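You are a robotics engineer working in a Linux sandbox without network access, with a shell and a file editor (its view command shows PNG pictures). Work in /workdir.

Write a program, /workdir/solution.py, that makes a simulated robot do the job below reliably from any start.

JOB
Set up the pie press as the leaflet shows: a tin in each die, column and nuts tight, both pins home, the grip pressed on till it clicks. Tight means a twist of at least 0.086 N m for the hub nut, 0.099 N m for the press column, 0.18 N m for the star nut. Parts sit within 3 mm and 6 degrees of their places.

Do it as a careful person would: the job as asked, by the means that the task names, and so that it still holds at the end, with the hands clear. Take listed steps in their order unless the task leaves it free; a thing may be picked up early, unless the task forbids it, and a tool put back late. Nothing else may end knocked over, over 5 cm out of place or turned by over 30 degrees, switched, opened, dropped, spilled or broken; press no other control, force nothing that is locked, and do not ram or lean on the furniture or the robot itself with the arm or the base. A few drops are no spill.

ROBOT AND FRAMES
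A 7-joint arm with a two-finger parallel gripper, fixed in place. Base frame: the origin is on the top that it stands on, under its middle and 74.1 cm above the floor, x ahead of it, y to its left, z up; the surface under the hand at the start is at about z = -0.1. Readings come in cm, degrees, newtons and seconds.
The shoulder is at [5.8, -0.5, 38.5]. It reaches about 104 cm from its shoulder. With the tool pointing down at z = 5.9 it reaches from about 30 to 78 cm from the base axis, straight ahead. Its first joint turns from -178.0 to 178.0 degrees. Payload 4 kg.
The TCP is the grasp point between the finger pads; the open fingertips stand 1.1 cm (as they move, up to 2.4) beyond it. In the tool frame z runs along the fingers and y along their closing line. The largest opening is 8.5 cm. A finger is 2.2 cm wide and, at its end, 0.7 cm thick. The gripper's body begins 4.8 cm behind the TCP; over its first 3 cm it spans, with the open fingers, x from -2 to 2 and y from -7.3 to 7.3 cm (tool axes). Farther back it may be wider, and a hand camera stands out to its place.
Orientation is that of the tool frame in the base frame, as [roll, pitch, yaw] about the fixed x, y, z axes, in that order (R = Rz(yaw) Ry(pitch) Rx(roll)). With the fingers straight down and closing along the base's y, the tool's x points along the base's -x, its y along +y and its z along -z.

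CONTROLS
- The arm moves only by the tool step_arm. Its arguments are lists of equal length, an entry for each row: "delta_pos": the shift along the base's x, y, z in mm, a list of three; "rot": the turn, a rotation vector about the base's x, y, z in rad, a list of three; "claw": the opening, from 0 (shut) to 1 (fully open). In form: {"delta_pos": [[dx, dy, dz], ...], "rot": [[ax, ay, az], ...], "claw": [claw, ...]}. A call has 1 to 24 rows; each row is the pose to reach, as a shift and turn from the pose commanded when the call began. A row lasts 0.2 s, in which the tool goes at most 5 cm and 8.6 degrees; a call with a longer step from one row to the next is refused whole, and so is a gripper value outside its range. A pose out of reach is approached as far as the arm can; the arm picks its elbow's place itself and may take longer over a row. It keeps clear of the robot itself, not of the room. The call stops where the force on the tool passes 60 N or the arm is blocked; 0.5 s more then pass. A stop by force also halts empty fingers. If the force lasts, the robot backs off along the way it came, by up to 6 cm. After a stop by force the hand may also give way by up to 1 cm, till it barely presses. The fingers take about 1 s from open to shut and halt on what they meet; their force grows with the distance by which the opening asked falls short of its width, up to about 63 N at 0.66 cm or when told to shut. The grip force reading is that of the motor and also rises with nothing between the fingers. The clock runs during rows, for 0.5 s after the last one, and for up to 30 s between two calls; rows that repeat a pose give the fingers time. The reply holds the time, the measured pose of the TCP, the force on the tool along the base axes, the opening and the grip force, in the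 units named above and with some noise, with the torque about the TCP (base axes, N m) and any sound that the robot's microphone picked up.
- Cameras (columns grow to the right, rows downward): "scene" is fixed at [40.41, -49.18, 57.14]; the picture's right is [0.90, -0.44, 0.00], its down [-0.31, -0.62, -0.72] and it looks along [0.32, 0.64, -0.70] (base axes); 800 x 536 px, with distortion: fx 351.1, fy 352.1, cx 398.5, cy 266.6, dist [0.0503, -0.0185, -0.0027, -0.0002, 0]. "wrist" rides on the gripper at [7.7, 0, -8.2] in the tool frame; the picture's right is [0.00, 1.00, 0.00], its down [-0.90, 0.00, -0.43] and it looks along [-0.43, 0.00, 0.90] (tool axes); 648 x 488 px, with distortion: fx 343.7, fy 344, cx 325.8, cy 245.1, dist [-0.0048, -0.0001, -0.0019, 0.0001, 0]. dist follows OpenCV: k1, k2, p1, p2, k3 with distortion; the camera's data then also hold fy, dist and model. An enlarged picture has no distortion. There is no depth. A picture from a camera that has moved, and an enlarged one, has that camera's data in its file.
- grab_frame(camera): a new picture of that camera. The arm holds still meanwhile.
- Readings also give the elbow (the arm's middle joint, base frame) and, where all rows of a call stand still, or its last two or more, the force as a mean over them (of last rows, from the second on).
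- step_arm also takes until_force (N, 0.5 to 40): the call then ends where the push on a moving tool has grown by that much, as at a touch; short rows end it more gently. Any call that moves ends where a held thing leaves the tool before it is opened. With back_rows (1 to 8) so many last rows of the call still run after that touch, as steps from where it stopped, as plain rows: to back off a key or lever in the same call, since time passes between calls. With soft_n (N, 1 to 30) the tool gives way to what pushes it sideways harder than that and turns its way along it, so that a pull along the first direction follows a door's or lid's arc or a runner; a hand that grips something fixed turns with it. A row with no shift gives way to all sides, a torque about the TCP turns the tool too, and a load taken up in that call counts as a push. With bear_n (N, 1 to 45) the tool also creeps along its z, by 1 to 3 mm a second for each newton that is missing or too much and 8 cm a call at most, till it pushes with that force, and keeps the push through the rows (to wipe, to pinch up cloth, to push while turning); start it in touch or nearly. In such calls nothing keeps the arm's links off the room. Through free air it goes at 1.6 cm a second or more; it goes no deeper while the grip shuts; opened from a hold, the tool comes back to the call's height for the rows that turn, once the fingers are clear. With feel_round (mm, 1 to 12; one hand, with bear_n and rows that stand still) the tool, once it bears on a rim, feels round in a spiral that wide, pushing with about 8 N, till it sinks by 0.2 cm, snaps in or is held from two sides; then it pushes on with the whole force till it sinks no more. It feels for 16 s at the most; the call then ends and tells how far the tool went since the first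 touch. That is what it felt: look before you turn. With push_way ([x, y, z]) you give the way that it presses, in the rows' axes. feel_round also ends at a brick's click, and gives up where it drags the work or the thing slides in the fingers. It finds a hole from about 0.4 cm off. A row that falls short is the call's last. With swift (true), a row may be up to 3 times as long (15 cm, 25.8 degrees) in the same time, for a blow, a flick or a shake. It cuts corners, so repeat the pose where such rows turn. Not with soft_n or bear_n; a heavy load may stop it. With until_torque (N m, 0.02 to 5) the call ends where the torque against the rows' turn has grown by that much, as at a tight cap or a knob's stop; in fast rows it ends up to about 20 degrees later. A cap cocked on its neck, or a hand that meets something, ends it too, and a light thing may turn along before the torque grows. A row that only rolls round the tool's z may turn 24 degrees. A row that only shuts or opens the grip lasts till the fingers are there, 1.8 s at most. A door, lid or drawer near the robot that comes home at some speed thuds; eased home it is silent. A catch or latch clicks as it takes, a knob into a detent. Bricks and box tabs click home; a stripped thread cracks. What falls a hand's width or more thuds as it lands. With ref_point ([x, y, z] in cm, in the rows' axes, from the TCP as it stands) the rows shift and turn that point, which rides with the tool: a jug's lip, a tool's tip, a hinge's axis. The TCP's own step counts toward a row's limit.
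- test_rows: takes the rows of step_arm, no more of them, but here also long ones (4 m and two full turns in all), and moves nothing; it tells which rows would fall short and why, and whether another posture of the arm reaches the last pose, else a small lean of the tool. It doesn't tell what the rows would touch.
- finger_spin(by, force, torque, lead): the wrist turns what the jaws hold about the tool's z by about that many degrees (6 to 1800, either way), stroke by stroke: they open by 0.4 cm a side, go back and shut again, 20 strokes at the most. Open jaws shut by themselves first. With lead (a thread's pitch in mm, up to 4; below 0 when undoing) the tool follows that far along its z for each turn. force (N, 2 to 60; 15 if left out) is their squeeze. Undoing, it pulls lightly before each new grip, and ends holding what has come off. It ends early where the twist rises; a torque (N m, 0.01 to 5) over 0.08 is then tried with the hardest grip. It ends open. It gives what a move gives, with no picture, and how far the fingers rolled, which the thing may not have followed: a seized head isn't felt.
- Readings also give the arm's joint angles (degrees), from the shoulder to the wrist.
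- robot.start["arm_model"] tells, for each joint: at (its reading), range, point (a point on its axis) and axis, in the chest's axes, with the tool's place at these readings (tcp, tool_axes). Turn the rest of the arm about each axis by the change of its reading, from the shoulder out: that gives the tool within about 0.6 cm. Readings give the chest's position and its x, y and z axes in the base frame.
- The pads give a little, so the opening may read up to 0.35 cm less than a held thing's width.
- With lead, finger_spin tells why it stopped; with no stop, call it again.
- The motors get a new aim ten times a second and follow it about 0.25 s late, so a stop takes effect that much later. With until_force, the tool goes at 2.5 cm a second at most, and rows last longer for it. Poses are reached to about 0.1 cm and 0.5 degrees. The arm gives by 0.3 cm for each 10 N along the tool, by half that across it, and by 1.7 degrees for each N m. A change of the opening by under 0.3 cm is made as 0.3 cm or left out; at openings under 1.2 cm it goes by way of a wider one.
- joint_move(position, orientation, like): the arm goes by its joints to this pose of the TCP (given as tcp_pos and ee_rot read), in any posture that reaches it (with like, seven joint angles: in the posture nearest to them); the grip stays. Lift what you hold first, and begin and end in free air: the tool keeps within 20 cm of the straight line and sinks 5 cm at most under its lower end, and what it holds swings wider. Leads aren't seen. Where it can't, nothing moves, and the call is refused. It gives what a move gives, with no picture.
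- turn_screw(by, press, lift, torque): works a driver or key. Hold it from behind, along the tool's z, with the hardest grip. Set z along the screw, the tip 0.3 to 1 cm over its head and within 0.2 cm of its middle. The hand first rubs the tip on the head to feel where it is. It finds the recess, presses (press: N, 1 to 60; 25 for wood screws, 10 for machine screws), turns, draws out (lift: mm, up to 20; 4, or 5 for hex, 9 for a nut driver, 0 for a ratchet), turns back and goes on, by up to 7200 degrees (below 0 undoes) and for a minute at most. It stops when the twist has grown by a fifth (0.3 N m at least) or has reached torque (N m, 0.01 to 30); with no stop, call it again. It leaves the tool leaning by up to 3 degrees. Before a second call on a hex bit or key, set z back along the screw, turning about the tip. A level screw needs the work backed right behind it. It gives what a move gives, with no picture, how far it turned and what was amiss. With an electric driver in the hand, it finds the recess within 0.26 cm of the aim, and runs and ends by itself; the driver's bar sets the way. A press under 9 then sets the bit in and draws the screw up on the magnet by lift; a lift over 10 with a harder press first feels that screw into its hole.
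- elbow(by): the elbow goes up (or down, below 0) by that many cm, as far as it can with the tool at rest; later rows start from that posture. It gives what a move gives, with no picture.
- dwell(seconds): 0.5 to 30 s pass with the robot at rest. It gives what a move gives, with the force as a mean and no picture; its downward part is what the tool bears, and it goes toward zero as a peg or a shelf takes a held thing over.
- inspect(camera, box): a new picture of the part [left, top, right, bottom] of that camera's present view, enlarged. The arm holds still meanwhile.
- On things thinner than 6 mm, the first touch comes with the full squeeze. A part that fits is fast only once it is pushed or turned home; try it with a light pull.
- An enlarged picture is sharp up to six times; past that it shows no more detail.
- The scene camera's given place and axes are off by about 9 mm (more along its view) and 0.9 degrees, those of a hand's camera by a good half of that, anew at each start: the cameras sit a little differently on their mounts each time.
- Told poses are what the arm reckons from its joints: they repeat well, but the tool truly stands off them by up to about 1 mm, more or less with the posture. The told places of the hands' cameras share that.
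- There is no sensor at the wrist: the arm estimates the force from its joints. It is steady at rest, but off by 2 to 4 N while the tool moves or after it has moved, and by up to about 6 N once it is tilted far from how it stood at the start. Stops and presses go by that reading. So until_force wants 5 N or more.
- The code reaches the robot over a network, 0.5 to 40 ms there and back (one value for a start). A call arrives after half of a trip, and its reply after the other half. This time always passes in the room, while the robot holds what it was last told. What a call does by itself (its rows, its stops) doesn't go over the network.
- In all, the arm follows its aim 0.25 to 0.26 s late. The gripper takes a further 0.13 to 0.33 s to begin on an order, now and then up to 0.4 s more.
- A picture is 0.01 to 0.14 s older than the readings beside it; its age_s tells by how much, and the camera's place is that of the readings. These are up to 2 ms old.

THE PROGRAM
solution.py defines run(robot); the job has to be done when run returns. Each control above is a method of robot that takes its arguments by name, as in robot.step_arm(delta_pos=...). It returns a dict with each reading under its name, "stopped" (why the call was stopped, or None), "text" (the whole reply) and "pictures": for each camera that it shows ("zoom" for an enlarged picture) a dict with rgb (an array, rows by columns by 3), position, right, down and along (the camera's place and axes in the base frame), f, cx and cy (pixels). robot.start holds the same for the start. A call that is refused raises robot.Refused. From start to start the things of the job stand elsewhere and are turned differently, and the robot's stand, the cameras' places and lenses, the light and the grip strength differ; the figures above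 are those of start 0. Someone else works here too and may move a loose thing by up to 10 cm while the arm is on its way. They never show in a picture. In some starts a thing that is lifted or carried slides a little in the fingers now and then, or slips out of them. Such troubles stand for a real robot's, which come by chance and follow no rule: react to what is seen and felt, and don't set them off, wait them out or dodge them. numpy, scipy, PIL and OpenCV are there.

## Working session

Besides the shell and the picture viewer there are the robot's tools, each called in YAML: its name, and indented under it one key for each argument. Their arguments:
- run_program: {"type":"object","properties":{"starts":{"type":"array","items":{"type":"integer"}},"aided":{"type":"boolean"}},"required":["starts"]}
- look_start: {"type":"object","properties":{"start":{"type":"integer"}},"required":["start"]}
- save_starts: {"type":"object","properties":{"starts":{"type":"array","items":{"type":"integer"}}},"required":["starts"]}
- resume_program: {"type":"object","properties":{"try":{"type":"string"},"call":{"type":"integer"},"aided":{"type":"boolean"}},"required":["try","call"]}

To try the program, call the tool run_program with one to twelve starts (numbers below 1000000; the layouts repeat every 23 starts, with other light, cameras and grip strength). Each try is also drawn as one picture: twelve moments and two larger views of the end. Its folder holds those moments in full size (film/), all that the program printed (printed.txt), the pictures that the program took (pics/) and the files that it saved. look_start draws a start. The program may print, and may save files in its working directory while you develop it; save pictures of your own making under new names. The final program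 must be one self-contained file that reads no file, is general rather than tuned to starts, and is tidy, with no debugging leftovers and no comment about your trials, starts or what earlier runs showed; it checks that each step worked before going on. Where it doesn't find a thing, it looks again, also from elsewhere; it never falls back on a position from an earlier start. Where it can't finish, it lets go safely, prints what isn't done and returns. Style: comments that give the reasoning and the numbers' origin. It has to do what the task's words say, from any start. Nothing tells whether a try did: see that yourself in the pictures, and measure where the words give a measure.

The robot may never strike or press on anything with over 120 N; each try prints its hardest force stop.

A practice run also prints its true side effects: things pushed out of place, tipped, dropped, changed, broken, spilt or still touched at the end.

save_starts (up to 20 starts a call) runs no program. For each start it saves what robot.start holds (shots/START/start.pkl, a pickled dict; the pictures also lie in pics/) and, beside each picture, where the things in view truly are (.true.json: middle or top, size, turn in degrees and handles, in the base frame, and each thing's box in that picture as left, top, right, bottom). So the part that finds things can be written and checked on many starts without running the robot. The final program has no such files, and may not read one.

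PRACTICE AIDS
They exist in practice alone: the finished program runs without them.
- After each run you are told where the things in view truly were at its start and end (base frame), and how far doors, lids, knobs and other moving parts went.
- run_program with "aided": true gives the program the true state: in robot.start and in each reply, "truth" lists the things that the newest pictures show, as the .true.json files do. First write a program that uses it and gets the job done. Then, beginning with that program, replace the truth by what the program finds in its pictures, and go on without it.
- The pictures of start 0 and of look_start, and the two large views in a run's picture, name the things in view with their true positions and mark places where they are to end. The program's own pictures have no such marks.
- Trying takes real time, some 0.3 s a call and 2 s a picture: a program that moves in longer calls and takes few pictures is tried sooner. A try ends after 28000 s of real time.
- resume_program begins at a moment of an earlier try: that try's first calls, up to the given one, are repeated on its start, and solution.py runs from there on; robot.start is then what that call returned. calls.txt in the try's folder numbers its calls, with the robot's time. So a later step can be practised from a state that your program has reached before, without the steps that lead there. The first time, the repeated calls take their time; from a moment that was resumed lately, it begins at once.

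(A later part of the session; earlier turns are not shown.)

```bash
cd /workdir && cat src/60_plan.py
```

```text
# ---------------------------------------------------------------------------
# Parts, ways to hold them, and room for the hand.
# ---------------------------------------------------------------------------

class Hold:
    """A way to pinch a part: the fingers close across `width` round `point` and their tips pass it
    by `bite`. At a lean of 0 they point along the part's -z; `spins` turn them about that axis."""

    def __init__(self, point, width, bite, leans=(0,), spins=range(0, 360, 10), cost=0.0, gap=0.6):
        self.point, self.width, self.bite = vec(*point), width, bite
        self.leans, self.spins, self.cost, self.gap = leans, spins, cost, gap

    def tool(self, lean, spin):
        """The tool's pose in the part's frame."""
        return tool_pose(self.point, spin, lean) @ shift((self.bite - fingertip(self.width)) * Z)


class Body:
    """Something with a shape and a pose in the base frame."""

    def __init__(self, name, shape, pose):
        self.name, self.shape, self.pose = name, shape, pose
        self.cloud = surface_of(shape)
        self.box = Block(self.cloud.min(0), self.cloud.max(0))
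        self.middle = (self.box.low + self.box.high) / 2

    def points(self, pose=None):
        return apply(self.pose if pose is None else pose, self.cloud)


class Part(Body):
    """A loose part. It looks the same after a turn of `repeat` degrees about its z (0: any turn);
    `squeeze` is how far under its width the fingers are asked to close."""

    def __init__(self, name, shape, pose, holds, repeat=0, squeeze=0.7):
        super().__init__(name, shape, pose)
        self.holds, self.repeat, self.squeeze = holds, repeat, squeeze
        self.home = pose


def either_way(*leans):
    return sorted({sign * lean for lean in leans for sign in (-1, 1)}, key=abs)


def lay_out(press):
    """The parts where the board presents them, and the fixed things. A part's place on the board
    only says where to look first: each is found in a picture before it is touched."""
    def at(x, y, z=0.0):
        return press @ shift(x, y, BOARD + z)

    slight, steep = either_way(0, 10, 20, 30), either_way(*range(0, 75, 5))
    parts = [
        Part("column", COLUMN, at(16, 11.5), [Hold((0, 0, 11.6), 2.19, 1.7)]),
        Part("sleeve", SLEEVE, at(23.5, 11.5), [Hold((0, 0, 5.6), 3.15, 0.5)]),
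        Part("washer", WASHER, at(-17, 4, 0.8), [Hold((0, 0, 0.15), 4.0, 0.55)], squeeze=0.4),
        Part("turntable", TURNTABLE, at(-32.5, 5.5, 0.8), [Hold((0, 0, 2.6), 2.96, 0.85, steep)], repeat=90),
        Part("hub nut", HUB_NUT, at(-17, 11.5), [Hold((0, 0, 1.2), 2.95, 0.75)]),
        Part("index pin", INDEX_PIN, at(13.5, -12.5, 0.2), [Hold((0, 0, 3.4), 1.6, 0.6)]),
        Part("punch", PUNCH, at(39, 4), [Hold((0, 0, 8.0), 1.2, 1.5)]),
        Part("head", HEAD, at(31, 11), [Hold((0, -3.1, 4.4), 2.18, 1.4, slight, (90, 270))], repeat=360),
        Part("lever", LEVER, at(15.5, 4.5, 1.5), [Hold((0, -3.0, 0), 0.96, 0.45, (0,), (90, 270))], repeat=360),
        Part("star nut", STAR_NUT, at(39, 11.5), [Hold((0, 0, 1.2), 3.2, 0.75, (0,), range(0, 360, 60))], repeat=60),
        Part("pivot pin", PIVOT_PIN, at(26.8, -5.5, 1.6) @ Z_TO_X, [Hold((0, 0, 4.9), 1.6, 0.7, either_way(90))]),
        Part("grip", GRIP, at(22.57, 4.2, 1.76) @ Z_TO_FRONT, [Hold((0, 0, 4.4), 2.3, 1.1, either_way(90))])]
    for k, spot in enumerate([(-16, -4.5), (-21, -12.5), (-30, -12.5), (-39, -12.5)], 1):
        parts.append(Part(f"die {k}", DIE, at(*spot), [Hold((0, 0, 2.15), 5.75, 0.6, steep)]))
    for k, spot in enumerate([(21, -13), (30, -13), (39, -13), (39, -4.5)], 1):
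        parts.append(Part(f"tin {k}", TIN, at(*spot), [Hold((0, 0, 2.1), 5.1, 0.42)], squeeze=0.4))

    rests = [("washer's peg", at(-17, 4), Lathe([(0, 0), (1.3, 0), (1.3, 0.8), (0.55, 0.8), (0.45, 1.5), (0, 1.5)])),
             ("turntable's peg", at(-32.5, 5.5), Lathe([(0, 0), (1.3, 0), (1.3, 0.8), (0.55, 0.8), (0.45, 2), (0, 2)])),
             ("index pin's holder", at(13.5, -12.5), Lathe([(0, 0), (0.9, 0), (0.9, 2.52), (0, 2.52)])),
             ("lever's rest", at(15.5, 1.9), Block((-0.45, -2.85, 0), (0.45, 2.85, 0.78))),
             ("grip's front rest", at(22.57, 3.0), Block((-1.5, -0.3, 0), (1.5, 0.3, 1.8))),
             ("grip's rear rest", at(22.57, -3.3), Block((-1.7, -0.3, 0), (1.7, 0.3, 1.8))),
             ("pivot pin's front rest", at(27.9, -5.5), Block((-0.3, -0.7, 0), (0.3, 0.7, 1.5))),
             ("pivot pin's rear rest", at(31.0, -5.5), Block((-0.55, -0.45, 0), (0.55, 0.45, 0.77)))]
    fixed = [Body("plate", PLATE, press), Body("spindle", SPINDLE, press), Body("stud", STUD, press)]
    fixed += [Body(name, [solid], pose) for name, pose, solid in rests]
    return {part.name: part for part in parts}, fixed


def box_distances(points, low, high):
    """The least distance from any of the points to each box; below zero inside it."""
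    outside = np.maximum(low[:, None] - points, points - high[:, None])
    return (np.linalg.norm(np.maximum(outside, 0), axis=2) + np.minimum(outside.max(2), 0)).min(1)


class Room:
    """Tells how much room the hand has among the bodies."""

    def __init__(self, press, bodies):
        self.press = press
        self.clouds = [np.float32(body.points()) for body in bodies]
        # The leaflet's stand leans away from the board's rear edge; this slope covers it.
        slope = [(x, 19 + 0.5 * z, z - 3) for x in range(-40, 26, 2) for z in range(0, 32, 2)]
        self.clouds.append(np.float32(apply(press, slope)))
        self.middles = np.array([(c.min(0) + c.max(0)) / 2 for c in self.clouds])
        self.radii = np.array([np.linalg.norm(c - m, axis=1).max() for c, m in zip(self.clouds, self.middles)])

    def gaps(self, tool, boxes, enough):
        """Gaps from each box of the tool to the board (first row) and to each body nearer than `enough`."""
        low, high = np.float32([b.low for b in boxes]), np.float32([b.high for b in boxes])
        lowest = tool[2, 3] + np.minimum(low * tool[2, :3], high * tool[2, :3]).sum(1)
        rows = [lowest - self.press[2, 3] - BOARD]
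        back = np.float32(inv(tool))
        for cloud, middle, radius in zip(self.clouds, apply(back, self.middles), self.radii):
            near = box_distances(middle[None], low, high) < radius + enough
            if near.any():
                row = np.full(len(boxes), float(enough))
                row[near] = box_distances(cloud @ back[:3, :3].T + back[:3, 3], low[near], high[near])
                rows.append(row)
        return np.array(rows)

    def cost(self, tool, openings, way_out):
        """What speaks against working at this tool pose and leaving it by the offset `way_out`."""
        margin = min(reach_margin(tool), reach_margin(shift(way_out) @ tool))
        if margin < 0:
            return np.inf
        cost = 3 * max(0, 1 - margin / 3) ** 2
        boxes = [box for opening in openings for box in hand_shape(opening)]
        # The fingers' boxes are exact and have to come close; the rest of the hand is known less well.
        finger = np.array([box.low[2] > -4 for box in boxes])
        least, ample = np.where(finger, 0.03, 0.15), np.where(finger, 0.7, 2.0)
        for share in (0, 0.4, 1):
            gaps = self.gaps(shift(share * way_out) @ tool, boxes, 2.0)
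            if (gaps < least).any():
                return np.inf
            tight = np.maximum(0, 1 - gaps / ample) ** 2
            cost += 2 * (tight[:, finger].max(1).sum() + tight[:, ~finger].max(1).sum())
        return cost

    def route(self, start, goal, boxes):
        """Corners of a way between two tool poses: up, across and down, as low as leaves 2 cm
        all round, since a part that slips out should not fall far."""
        ends = min(self.gaps(pose, boxes, 2.0).min() for pose in (start, goal))
        if norm((place(goal) - place(start))[:2]) < 4 and self.passable([start, goal], boxes, min(1.0, ends - 0.1)):
            return [goal]
        middle = (place(start) + place(goal)) / 2
        easy = tool_pose(apply(turn(bearing(middle) * Z), 55 * X) + SHOULDER * X, bearing(middle) - 90)
        for via in ([], [easy]):
            for height in np.arange(min(start[2, 3], goal[2, 3]), 42, 2.0):
                corners = [shift(max(0, height - pose[2, 3]) * Z) @ pose for pose in [start] + via + [goal]]
                if self.passable(corners, boxes, 2.0):
                    return corners + [goal]
        raise Trouble("no clear way for the hand")

    def passable(self, corners, boxes, gap):
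        poses = [corners[0]] + [p for a, b in zip(corners, corners[1:]) for p in between(a, b, 2.0, 10)]
        return (all(reach_margin(pose) > -0.2 for pose in poses)
                and all(self.gaps(pose, boxes, gap).min() >= gap for pose in poses))
```

```bash
cd /workdir && cat dev/e4.py; cat dev/res.sh dev/m.py dev/p1.py
```

```text
ARM=[];JOB=[]
import copy,pickle,time,functools,os
from scipy.optimize import least_squares
np.set_printoptions(precision=2,suppress=True,linewidth=200)
log=functools.partial(print,file=open('log.txt','w',buffering=1))
BASE = PLATE + SPINDLE + STUD
NP=[0]
def dump(view,tag,items):
    NP[0]+=1; im=np.uint8(view.image)
    for sh,P,oth in items:
        p,n,w=view.outline(sh,P,oth,8)
        for q in view.pixels(apply(inv(view.pose)@P,p)): cv2.circle(im,(int(q[0]*8),int(q[1]*8)),9,(255,0,255),-1,cv2.LINE_AA,3)
    v=copy.copy(view); v.image=np.uint8(v.image); v.smooth=v.maps=None; v.hand=(ARM[0].width,v.hand[1]); pickle.dump((v.__dict__,[P for _,P,_ in items],{n:p.pose for n,p in JOB[0].parts.items()}),open(f'v{NP[0]:03d}_{tag.replace(" ","")}.pkl','wb'))
    cv2.imwrite(f'o{NP[0]:03d}_{tag.replace(" ","")}.jpg',im[...,::-1])
def six(P): return np.r_[place(P),turn_between(np.eye(4),P)]
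def extra(r): return {k:(v[:48] if isinstance(v,str) else v) for k,v in r.items() if v is not None and not k.startswith('stopped in') and k not in('mean force','torque','text','truth','pictures','tcp_pos','ee_rot','elbow','chest position','chest axes','joint angles',"joints allow a turn about the tool's z of")}
def find_plate(view, guesses, reach, step):
    return max([locate(view,BASE,g,[],g,(2,2,1,0.6,0.6,4),(reach,reach,1.0),step,[(0,0,a) for a in(-2,0,2)]) for g in guesses],key=lambda f:f[1])
class Job:
    def __init__(s,robot):
        s.robot=robot; s.arm=Arm(robot); s.eye=Eye(robot,s.arm); s.held=None; ARM.append(s.arm); JOB.append(s)
    def calibrate(s):
        arm,eye=s.arm,s.eye
        arm.slide(Z*max(0,37-arm.aim[2,3])); arm.move(tool_pose((50,0,37),-20))
        v=eye.picture('wrist'); press,q=find_plate(v,plate_candidates(v),1.6,0.4)
        press=shift(place(press))@turn(Z*heading(press[:3,0]))
        mid=apply(press,(0,2.5,0)); b=bearing(mid); corners=apply(press,[(x,y,0) for x in(-9.5,9.5) for y in(-9.5,14.5)])
        views=[];found=[]
        for dist,yaw,lean in((37,-15,20),(35,-15,-10),(35,-90,0),(35,-175,-20),(36,-175,12)):
            goal=eye.viewpoint(mid,dist,b+yaw,lean); arm.move(goal)
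            if yaw==-90: arm.call('elbow',by=20); log(extra(arm.reply))
            arm.follow([arm.aim])
            v=eye.look_at(corners,2); p,q=find_plate(v,[press],1.5,.3)
            log(place(goal),round(reach_margin(goal),1),arm.reply['joint angles'],round(q,2)); views.append(v); found.append(p)
        def poses(i):
            return lambda x:(shift(x[10+3*i:13+3*i])@views[i].told@shift(x[:3])@turn(x[3:6]),shift(x[6:9])@press@turn(x[9]*Z))
        spread=np.r_[[.6]*3,[.6]*3,[3]*3,3,[.035]*3*len(views)]
        def res(x):
            out=[x/spread]
            for i,v in enumerate(views):
                c,p=poses(i)(x); out.append((v.pixels(apply(inv(c)@p@inv(press),corners))-v.pixels(apply(inv(v.pose)@found[i]@inv(press),corners))).ravel())
            return np.concatenate(out)
        x=fit_edges([(v,BASE,[],poses(i)) for i,v in enumerate(views)],least_squares(res,spread*0).x,spread,(.15,.08,.04,.04)); log(x)
        s.press=poses(0)(x)[1]; eye.mount=shift(x[:3])@turn(x[3:6])
        s.parts,s.fixed=lay_out(s.press); s.done=[]
    def save(s,tag):
        log('=== state',tag,'t',s.arm.reply['t'])
        pickle.dump((s.press,s.eye.mount,{n:p.pose for n,p in s.parts.items()},s.done,{c:p for c,p in s.robot.start['pictures'].items()},s.eye.on_tool),open(f'state_{tag}.pkl','wb'))
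    def bodies(s,*skip): return [b for b in list(s.parts.values())+s.fixed if b not in skip and b is not s.held]
    def others(s,point,*skip):
        out=[(b.shape,b.pose) for b in s.bodies(*skip) if norm(apply(b.pose,b.middle)-point)<22]
        if s.held and s.held not in skip: out.append((s.held.shape,s.arm.pose@s.grasp))
        return out
    def travel(s,goal):
        boxes=hand_shape(s.arm.width)
        if s.held: p=s.held.points(s.grasp); boxes.append(Block(p.min(0),p.max(0)))
        way=Room(s.press,s.bodies()).route(s.arm.aim,goal,boxes)
        st=s.arm.glide(*way,pace=3 if s.held else 4.5)
        if not st and norm(place(s.arm.pose)-place(goal))>.15: log(' travel miss',six(inv(goal)@s.arm.pose),extra(s.arm.reply)); st=s.arm.glide(goal)
        if st or norm(place(s.arm.pose)-place(goal))>.3: log('TRAVEL',s.arm.reply['text']); raise Trouble('travel')
    def truth(s,part,pose=None):
        c=apply(part.pose if pose is None else pose,part.middle); key=part.name.rstrip(' 1234')
        t=[t for t in s.arm.reply.get('truth',[]) if t['name'].endswith(key)]
        if not t: return ''
        t=min(t,key=lambda t:norm(t['centre']-c)); return f"truth d={(t['centre']-c)@s.press[:3,:3]} tilt {t['tilt']} yaw {t['yaw']}"
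    def plan(s,part,seat,way=Z):
        room=Room(s.press,s.bodies(part)); best=np.inf,None
        for hold in part.holds:
            for lean in hold.leans:
                def costs(pose,gap,out):
                    c=[]
                    for spin in hold.spins:
                        T=pose@hold.tool(lean,spin); l,y=lean_and_yaw(T); base=norm(l)/12+abs(y-bearing(place(T))+90)/200
                        c.append(base+room.cost(T,(hold.width,hold.width+2*gap),-3*T[:3,2]) if base<best[0] and norm(l)<76 else np.inf)
                    return np.array(c)
                a=costs(part.pose,hold.gap,None)
                if not np.isfinite(a.min()): continue
                b=costs(seat,.3,None); sp=np.array(hold.spins); d=sp[:,None]-sp[None]
                tot=hold.cost+a[:,None]+b[None]+abs(wrap(d))/400
                if part.repeat: tot[d%part.repeat!=0]=np.inf
                i,j=np.unravel_index(tot.argmin(),tot.shape)
                if tot[i,j]<best[0]: best=tot[i,j],(hold,lean,sp[i],sp[j])
        log('plan',part.name,round(best[0],2),best[1] and list(map(int,best[1][1:])))
        return best[1]
    def sight(s,part):
        v=s.eye.look_at(part.points(),1.0); c=apply(part.pose,part.middle); oth=s.others(c,part)
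        P,q=locate(v,part.shape,part.pose,oth,shift(c),(.5,.5,0,0,0,2),(.45,.45,0),.15)
        log(' sight',part.name,six(inv(part.pose)@P),round(q,2),s.truth(part,P)); dump(v,'s'+part.name,[(part.shape,P,oth)])
        if q<.45: raise Trouble('not seen')
        part.pose=P
    def pick(s,part,seat):
        hold,lean,a,b=s.plan(part,seat); arm=s.arm; G=hold.tool(lean,a)
        over=fingertip(hold.width)-apply(inv(G),part.cloud[np.hypot(*(part.cloud-hold.point)[:,:2].T)<3])[:,2].min()
        arm.claw=min(1,(hold.width+2*hold.gap)/FULL_OPENING); arm.follow([arm.aim])
        s.travel(part.pose@G@shift(-(over+2)*Z)); s.sight(part)
        T=part.pose@G
        arm.glide(T@shift(-(over+.3)*Z))
        st=arm.move(T,until_force=12,pace=.5)
        if st: log('approach stop',st)
        arm.open_to(hold.width-part.squeeze); log(' grip',hold.width,extra(arm.reply),'err',six(inv(T)@arm.pose),arm.reply['joint angles'])
        s.held,s.hold=part,hold; s.grasp=inv(arm.pose)@part.pose
        st=arm.slide(3.2*Z,pace=1); log(' lift',st,arm.force,arm.width)
        return seat@turn((b-a)*Z)
    def inhand(s):
        part=s.held; P=s.arm.pose@s.grasp; v=s.eye.look_at(part.points(P),.7)
        F=s.arm.pose.copy(); F[:3,3]=apply(P,s.hold.point); oth=s.others(place(F),part)
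        Q,q=locate(v,part.shape,P,oth,F,(.2,.04,.2,.5,3,.5),(.3,0,.3),.1,[(0,a,0) for a in(-2,0,2)])
        log(' inhand',six(inv(F)@Q@inv(P)@F),round(q,2),s.arm.width,s.truth(part,Q)); dump(v,'h'+part.name,[(part.shape,Q,oth)])
        if q<.4 or s.arm.reply['grasp_force']<3: raise Trouble('lost')
        s.grasp=inv(s.arm.pose)@Q
    def target(s,point,names,size=3.0):
        v=s.eye.look_at([point],size); bs=[b for b in s.bodies() if b.name in names]
        terms=[(v,b.shape,s.others(point,b),lambda x,b=b:(v.pose,shift(x)@b.pose)) for b in bs]
        x=fit_edges(terms,np.zeros(3),(.08,.08,.03),(.08,.04,.02))
        log(' target',x,[round(v.match(b.shape,shift(x)@b.pose,t[2]),2) for b,t in zip(bs,terms)]); dump(v,'t'+s.held.name,[(b.shape,shift(x)@b.pose,t[2]) for b,t in zip(bs,terms)])
        return shift(x)
    def offer(s,seat,depth,names,way=Z,lead=(0,0,0),size=3):
        arm=s.arm; T=seat@inv(s.grasp)
        s.travel(shift((depth+2.5)*way)@T); s.inhand()
        if names: seat=s.target(apply(seat,lead)+depth*way,names,size)@seat
        T=seat@inv(s.grasp); pre=shift((depth+.25)*way)@T
        arm.glide(pre,pace=1.5)
        log(' offered err',apply(arm.pose@s.grasp,lead)-apply(pre@s.grasp,lead),turn_between(pre,arm.pose))
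        s.seat=seat; return seat
    def gap(s,way=Z): return (place(s.arm.pose@s.grasp)-place(s.seat))@way
    def push(s,way=Z,force=8,beyond=.3):
        f0=s.arm.force; st=s.arm.move(shift(-beyond*way)@s.seat@inv(s.grasp),pace=.4,until_force=force)
        log(' push gap',round(s.gap(way),3),'dF',s.arm.force-f0,extra(s.arm.reply))
    def release(s,final=None,spread=(.2,.2,.1,1,1,2)):
        arm,part=s.arm,s.held; part.pose=arm.pose@s.grasp if final is None else final
        arm.open_to(s.hold.width+.6); s.held=None; log(' open',extra(arm.reply))
        arm.move(arm.aim@shift(-(s.hold.bite+4.5)*Z),pace=1.5); s.check(part,spread)
    def check(s,part,spread=(.2,.2,.1,1,1,2)):
        v=s.eye.look_at(part.points(),1.0); c=apply(part.pose,part.middle); oth=s.others(c,part)
        P,q=locate(v,part.shape,part.pose,oth,shift(c),spread,(.3,.3,.3),.15,[(0,0,a) for a in range(-30,30,5)] if part.repeat==60 else [(0,0,0)]); part.pose=P
        log(' check',part.name,six(inv(s.press)@P),round(q,2),s.truth(part,P)); dump(v,'c'+part.name,[(part.shape,P,oth)])
    def put(s,name,local,depth,names,beyond=.3,drop=0,size=3):
        part=s.parts[name]; seat=s.pick(part,s.press@shift(drop*Z)@local); seat=s.offer(seat,depth-drop,names,size=size); s.push(beyond=0 if drop else beyond)
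        if s.gap()>.3: s.push(force=12,beyond=0 if drop else beyond)
        if s.gap()>.3: raise Trouble('blocked')
        s.release(shift(-drop*Z)@seat)
    def screw(s,name,local,depth,names,lead,torque):
        part=s.parts[name]; seat=s.pick(part,s.press@local); seat=s.offer(seat,depth,names); s.push(force=6)
        for k in range(4):
            r=s.arm.call('finger_spin',by=1800,lead=lead,torque=torque); log(' spin gap',round(s.gap(),3),extra(r),r['joint angles'])
            if r['stopped']: break
        s.release(seat,(.2,.2,.1,1,1,40))
def steps(j):
    C=shift(0,COLUMN_Y,0)
    yield 'column',lambda:j.screw('column',C,1.42,['plate','stud'],1.5,.2)
    yield 'sleeve',lambda:j.put('sleeve',C@shift(.8*Z),13.8,['column'],drop=1.9)
    yield 'washer',lambda:j.put('washer',np.eye(4),5.06,['plate','spindle'],drop=.5)
    yield 'turntable',lambda:j.put('turntable',shift(.3*Z),4.76,['plate','spindle'],size=9)
    yield 'hub',lambda:j.screw('hub nut',shift(3.8*Z),1.26,['turntable','spindle'],1.25,.17)
    yield 'index',lambda:j.put('index pin',shift(BUSH-1.1*Z),2.4,['turntable'])
    spots=[(0,DIE_RING),(-DIE_RING,0),(0,-DIE_RING),(DIE_RING,0)]
    for k,p in zip((1,2,3,4),spots): yield f'die{k}',lambda:j.put(f'die {k}',shift(*p,.5),.8,['turntable'])
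    for k,d,p in zip((1,2,3,4),(1,2,3,4),spots): yield f'tin{k}',lambda:j.put(f'tin {k}',shift(*p,1.7),1.5,[f'die {d}'],beyond=0)
    yield 'punch',lambda:j.put('punch',shift(0,DIE_RING,1.76),2.1,['tin 1','die 1'])
    yield 'head',lambda:j.put('head',C@shift(7.0*Z),7.6,['column'])
    def lever():
        part=j.parts['lever']; part.squeeze=2; H=j.parts['head'].pose; seat0=shift(apply(H,PIVOT))@turn(heading(H[:3,0])*Z); j.pick(part,seat0); j.offer(seat0@shift(-.3*Y),1.65,[])
        for dx in(0,.05,-.05,.1,-.1,.15,-.15):
            j.seat=seat0@shift(dx,-.3,0); j.arm.glide(shift(1.95*Z)@j.seat@inv(j.grasp)); j.push(force=6); log(dx,six(inv(seat0)@j.arm.pose@j.grasp))
            if j.gap()<.3: break
        j.seat=seat0@shift(dx,0,0); j.arm.move(shift(.15*Z)@j.seat@inv(j.grasp),until_force=8); j.push(force=6,beyond=.1); j.release(j.seat)
    yield 'lever',lever
    yield 'star',lambda:j.screw('star nut',C@shift(13.4*Z),1.2,['column','head'],1.25,.3)
    def side(name,local,depth,names,force):
        part=j.parts[name]; seat=j.pick(part,local); way=seat[:3,2]; seat=j.offer(seat,depth,names,way); j.push(way,10); j.push(way,force,1.0); j.arm.slide(.1*way); j.release(seat)
    yield 'pin',lambda:side('pivot pin',j.parts['head'].pose@shift(PIVOT+(1.09-3.2)*X)@Z_TO_X,3.2,[],10)
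    yield 'grip',lambda:side('grip',j.parts['lever'].pose@shift(-5.2*Y)@Z_TO_FRONT,2.4,[],35)
class Spy:
    def __init__(s,robot):
        s.r=robot; s.start=robot.start; s.Refused=robot.Refused; s.last={}; s.n=0; s.note(robot.start,'start')
    def note(s,r,name):
        odd={k:v for k,v in extra(r).items() if k not in('t','force','width','grasp_force','stopped','fingers rolled','strokes')}
        if odd: log('  !call',s.n,name,odd)
        for t in r.get('truth',[]) if r.get('pictures') else []:
            old=s.last.setdefault(t['name'],[]); c=vec(*t['centre'])
            if old and s.n and min(norm(c-o) for o in old)>.4 and not(JOB and JOB[0].held and t['name'].endswith(JOB[0].held.name.rstrip(' 1234')) and norm(c-place(JOB[0].arm.pose))<9):
                log('  !moved',s.n,t['name'],apply(inv(JOB[0].press),c) if hasattr(JOB[0],'press') else ('base',c),t['tilt'],t['yaw'])
            old.append(c)
    def __getattr__(s,name):
        def f(**k):
            r=getattr(s.r,name)(**k); s.n+=1; s.note(r,name); return r
        return f
def run(robot):
    robot=Spy(robot)
    if RESUME:
        press,mount,poses,done,pics,on_tool=pickle.load(open(RESUME,'rb')); robot.start['pictures']=pics
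        j=Job(robot); j.press,j.eye.mount,j.done,j.eye.on_tool=press,mount,done,on_tool; j.parts,j.fixed=lay_out(press)
        for n,p in poses.items(): j.parts[n].pose=p
    else:
        j=Job(robot); j.calibrate(); j.arm.follow([j.arm.aim]); j.save('cal')
    for n,f in steps(j):
        if n in j.done: continue
        t=time.time()
        try: f()
        except Exception: import traceback; log(traceback.format_exc()[-300:]); robot.dwell(seconds=2); j.eye.picture('wrist'); j.eye.picture('scene'); return
        j.done.append(n); j.arm.follow([j.arm.aim]); log(' real',round(time.time()-t)); j.save(n)
        if n==UNTIL: break
#!/bin/bash
# usage: res.sh RUNDIR STATE UNTIL  -> builds solution.py, prints the call to resume from
cd /workdir; d=$(ls -d runs/$1*|head -1)
(cat src/[1-6]*.py dev/e4.py; echo "RESUME='/workdir/$d/state_$2.pkl'; UNTIL='$3'") > solution.py
t=$(grep "=== state $2 " $d/log.txt | awk '{print $5}'); echo $d $t; awk -v t=$t '$2>=t-0.11&&$2<=t+0.11' $d/calls.txt
import sys,cv2,numpy as np,glob
fs=[f for a in sys.argv[2:] for f in sorted(glob.glob(f'/workdir/runs/{sys.argv[1]}*/{a}*'))]
ims=[cv2.resize(cv2.imread(f),(648,488)) for f in fs]
for im,f in zip(ims,fs): cv2.putText(im,'/'.join(f.split('/')[3:]),(4,16),0,.55,(0,255,255),1,cv2.LINE_AA)
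n=3 if len(ims)>4 or len(ims)==3 else min(2,len(ims))
while len(ims)%n: ims.append(ims[0]*0)
cv2.imwrite('/workdir/tmp/v.png',np.vstack([np.hstack(ims[i:i+n]) for i in range(0,len(ims),n)]))
import glob,pickle,json,sys,os,time
os.chdir('/workdir/tmp')
exec(''.join(open(f).read() for f in sorted(glob.glob('/workdir/src/[1-6]*.py')))+open('/workdir/dev/e4.py').read())
def press_of(k):
    t=json.load(open(f'/workdir/shots/{k}/pics/000_scene.true.json')); t=t['things'] if isinstance(t,dict) else t
    g={x['name']:vec(*x['centre']) for x in t}
    a,b=g['turntable'],g['press punch']; yaw=heading(b-a)-heading(vec(71.5,-1.5))
    return shift(b[0],b[1],b[2]-4.8-BOARD)@turn(yaw*Z)@shift(-39,-4,0)
if __name__=='__main__':
  for k in map(int,sys.argv[1:]):
    j=Job.__new__(Job); j.held=None; j.press=press_of(k); j.parts,j.fixed=lay_out(j.press); out=[]
    log=lambda *a:out.append(f'{a[1]}:{a[2]}{tuple(map(int,a[3])) if a[3] else None}')
    def pick(part,seat): j.plan(part,seat); part.pose=seat; raise Trouble()
    j.pick=pick; t=time.time()
    for n,f in steps(j):
        try: f()
        except Trouble: pass
    print(k,round(time.time()-t),' '.join(out))
```

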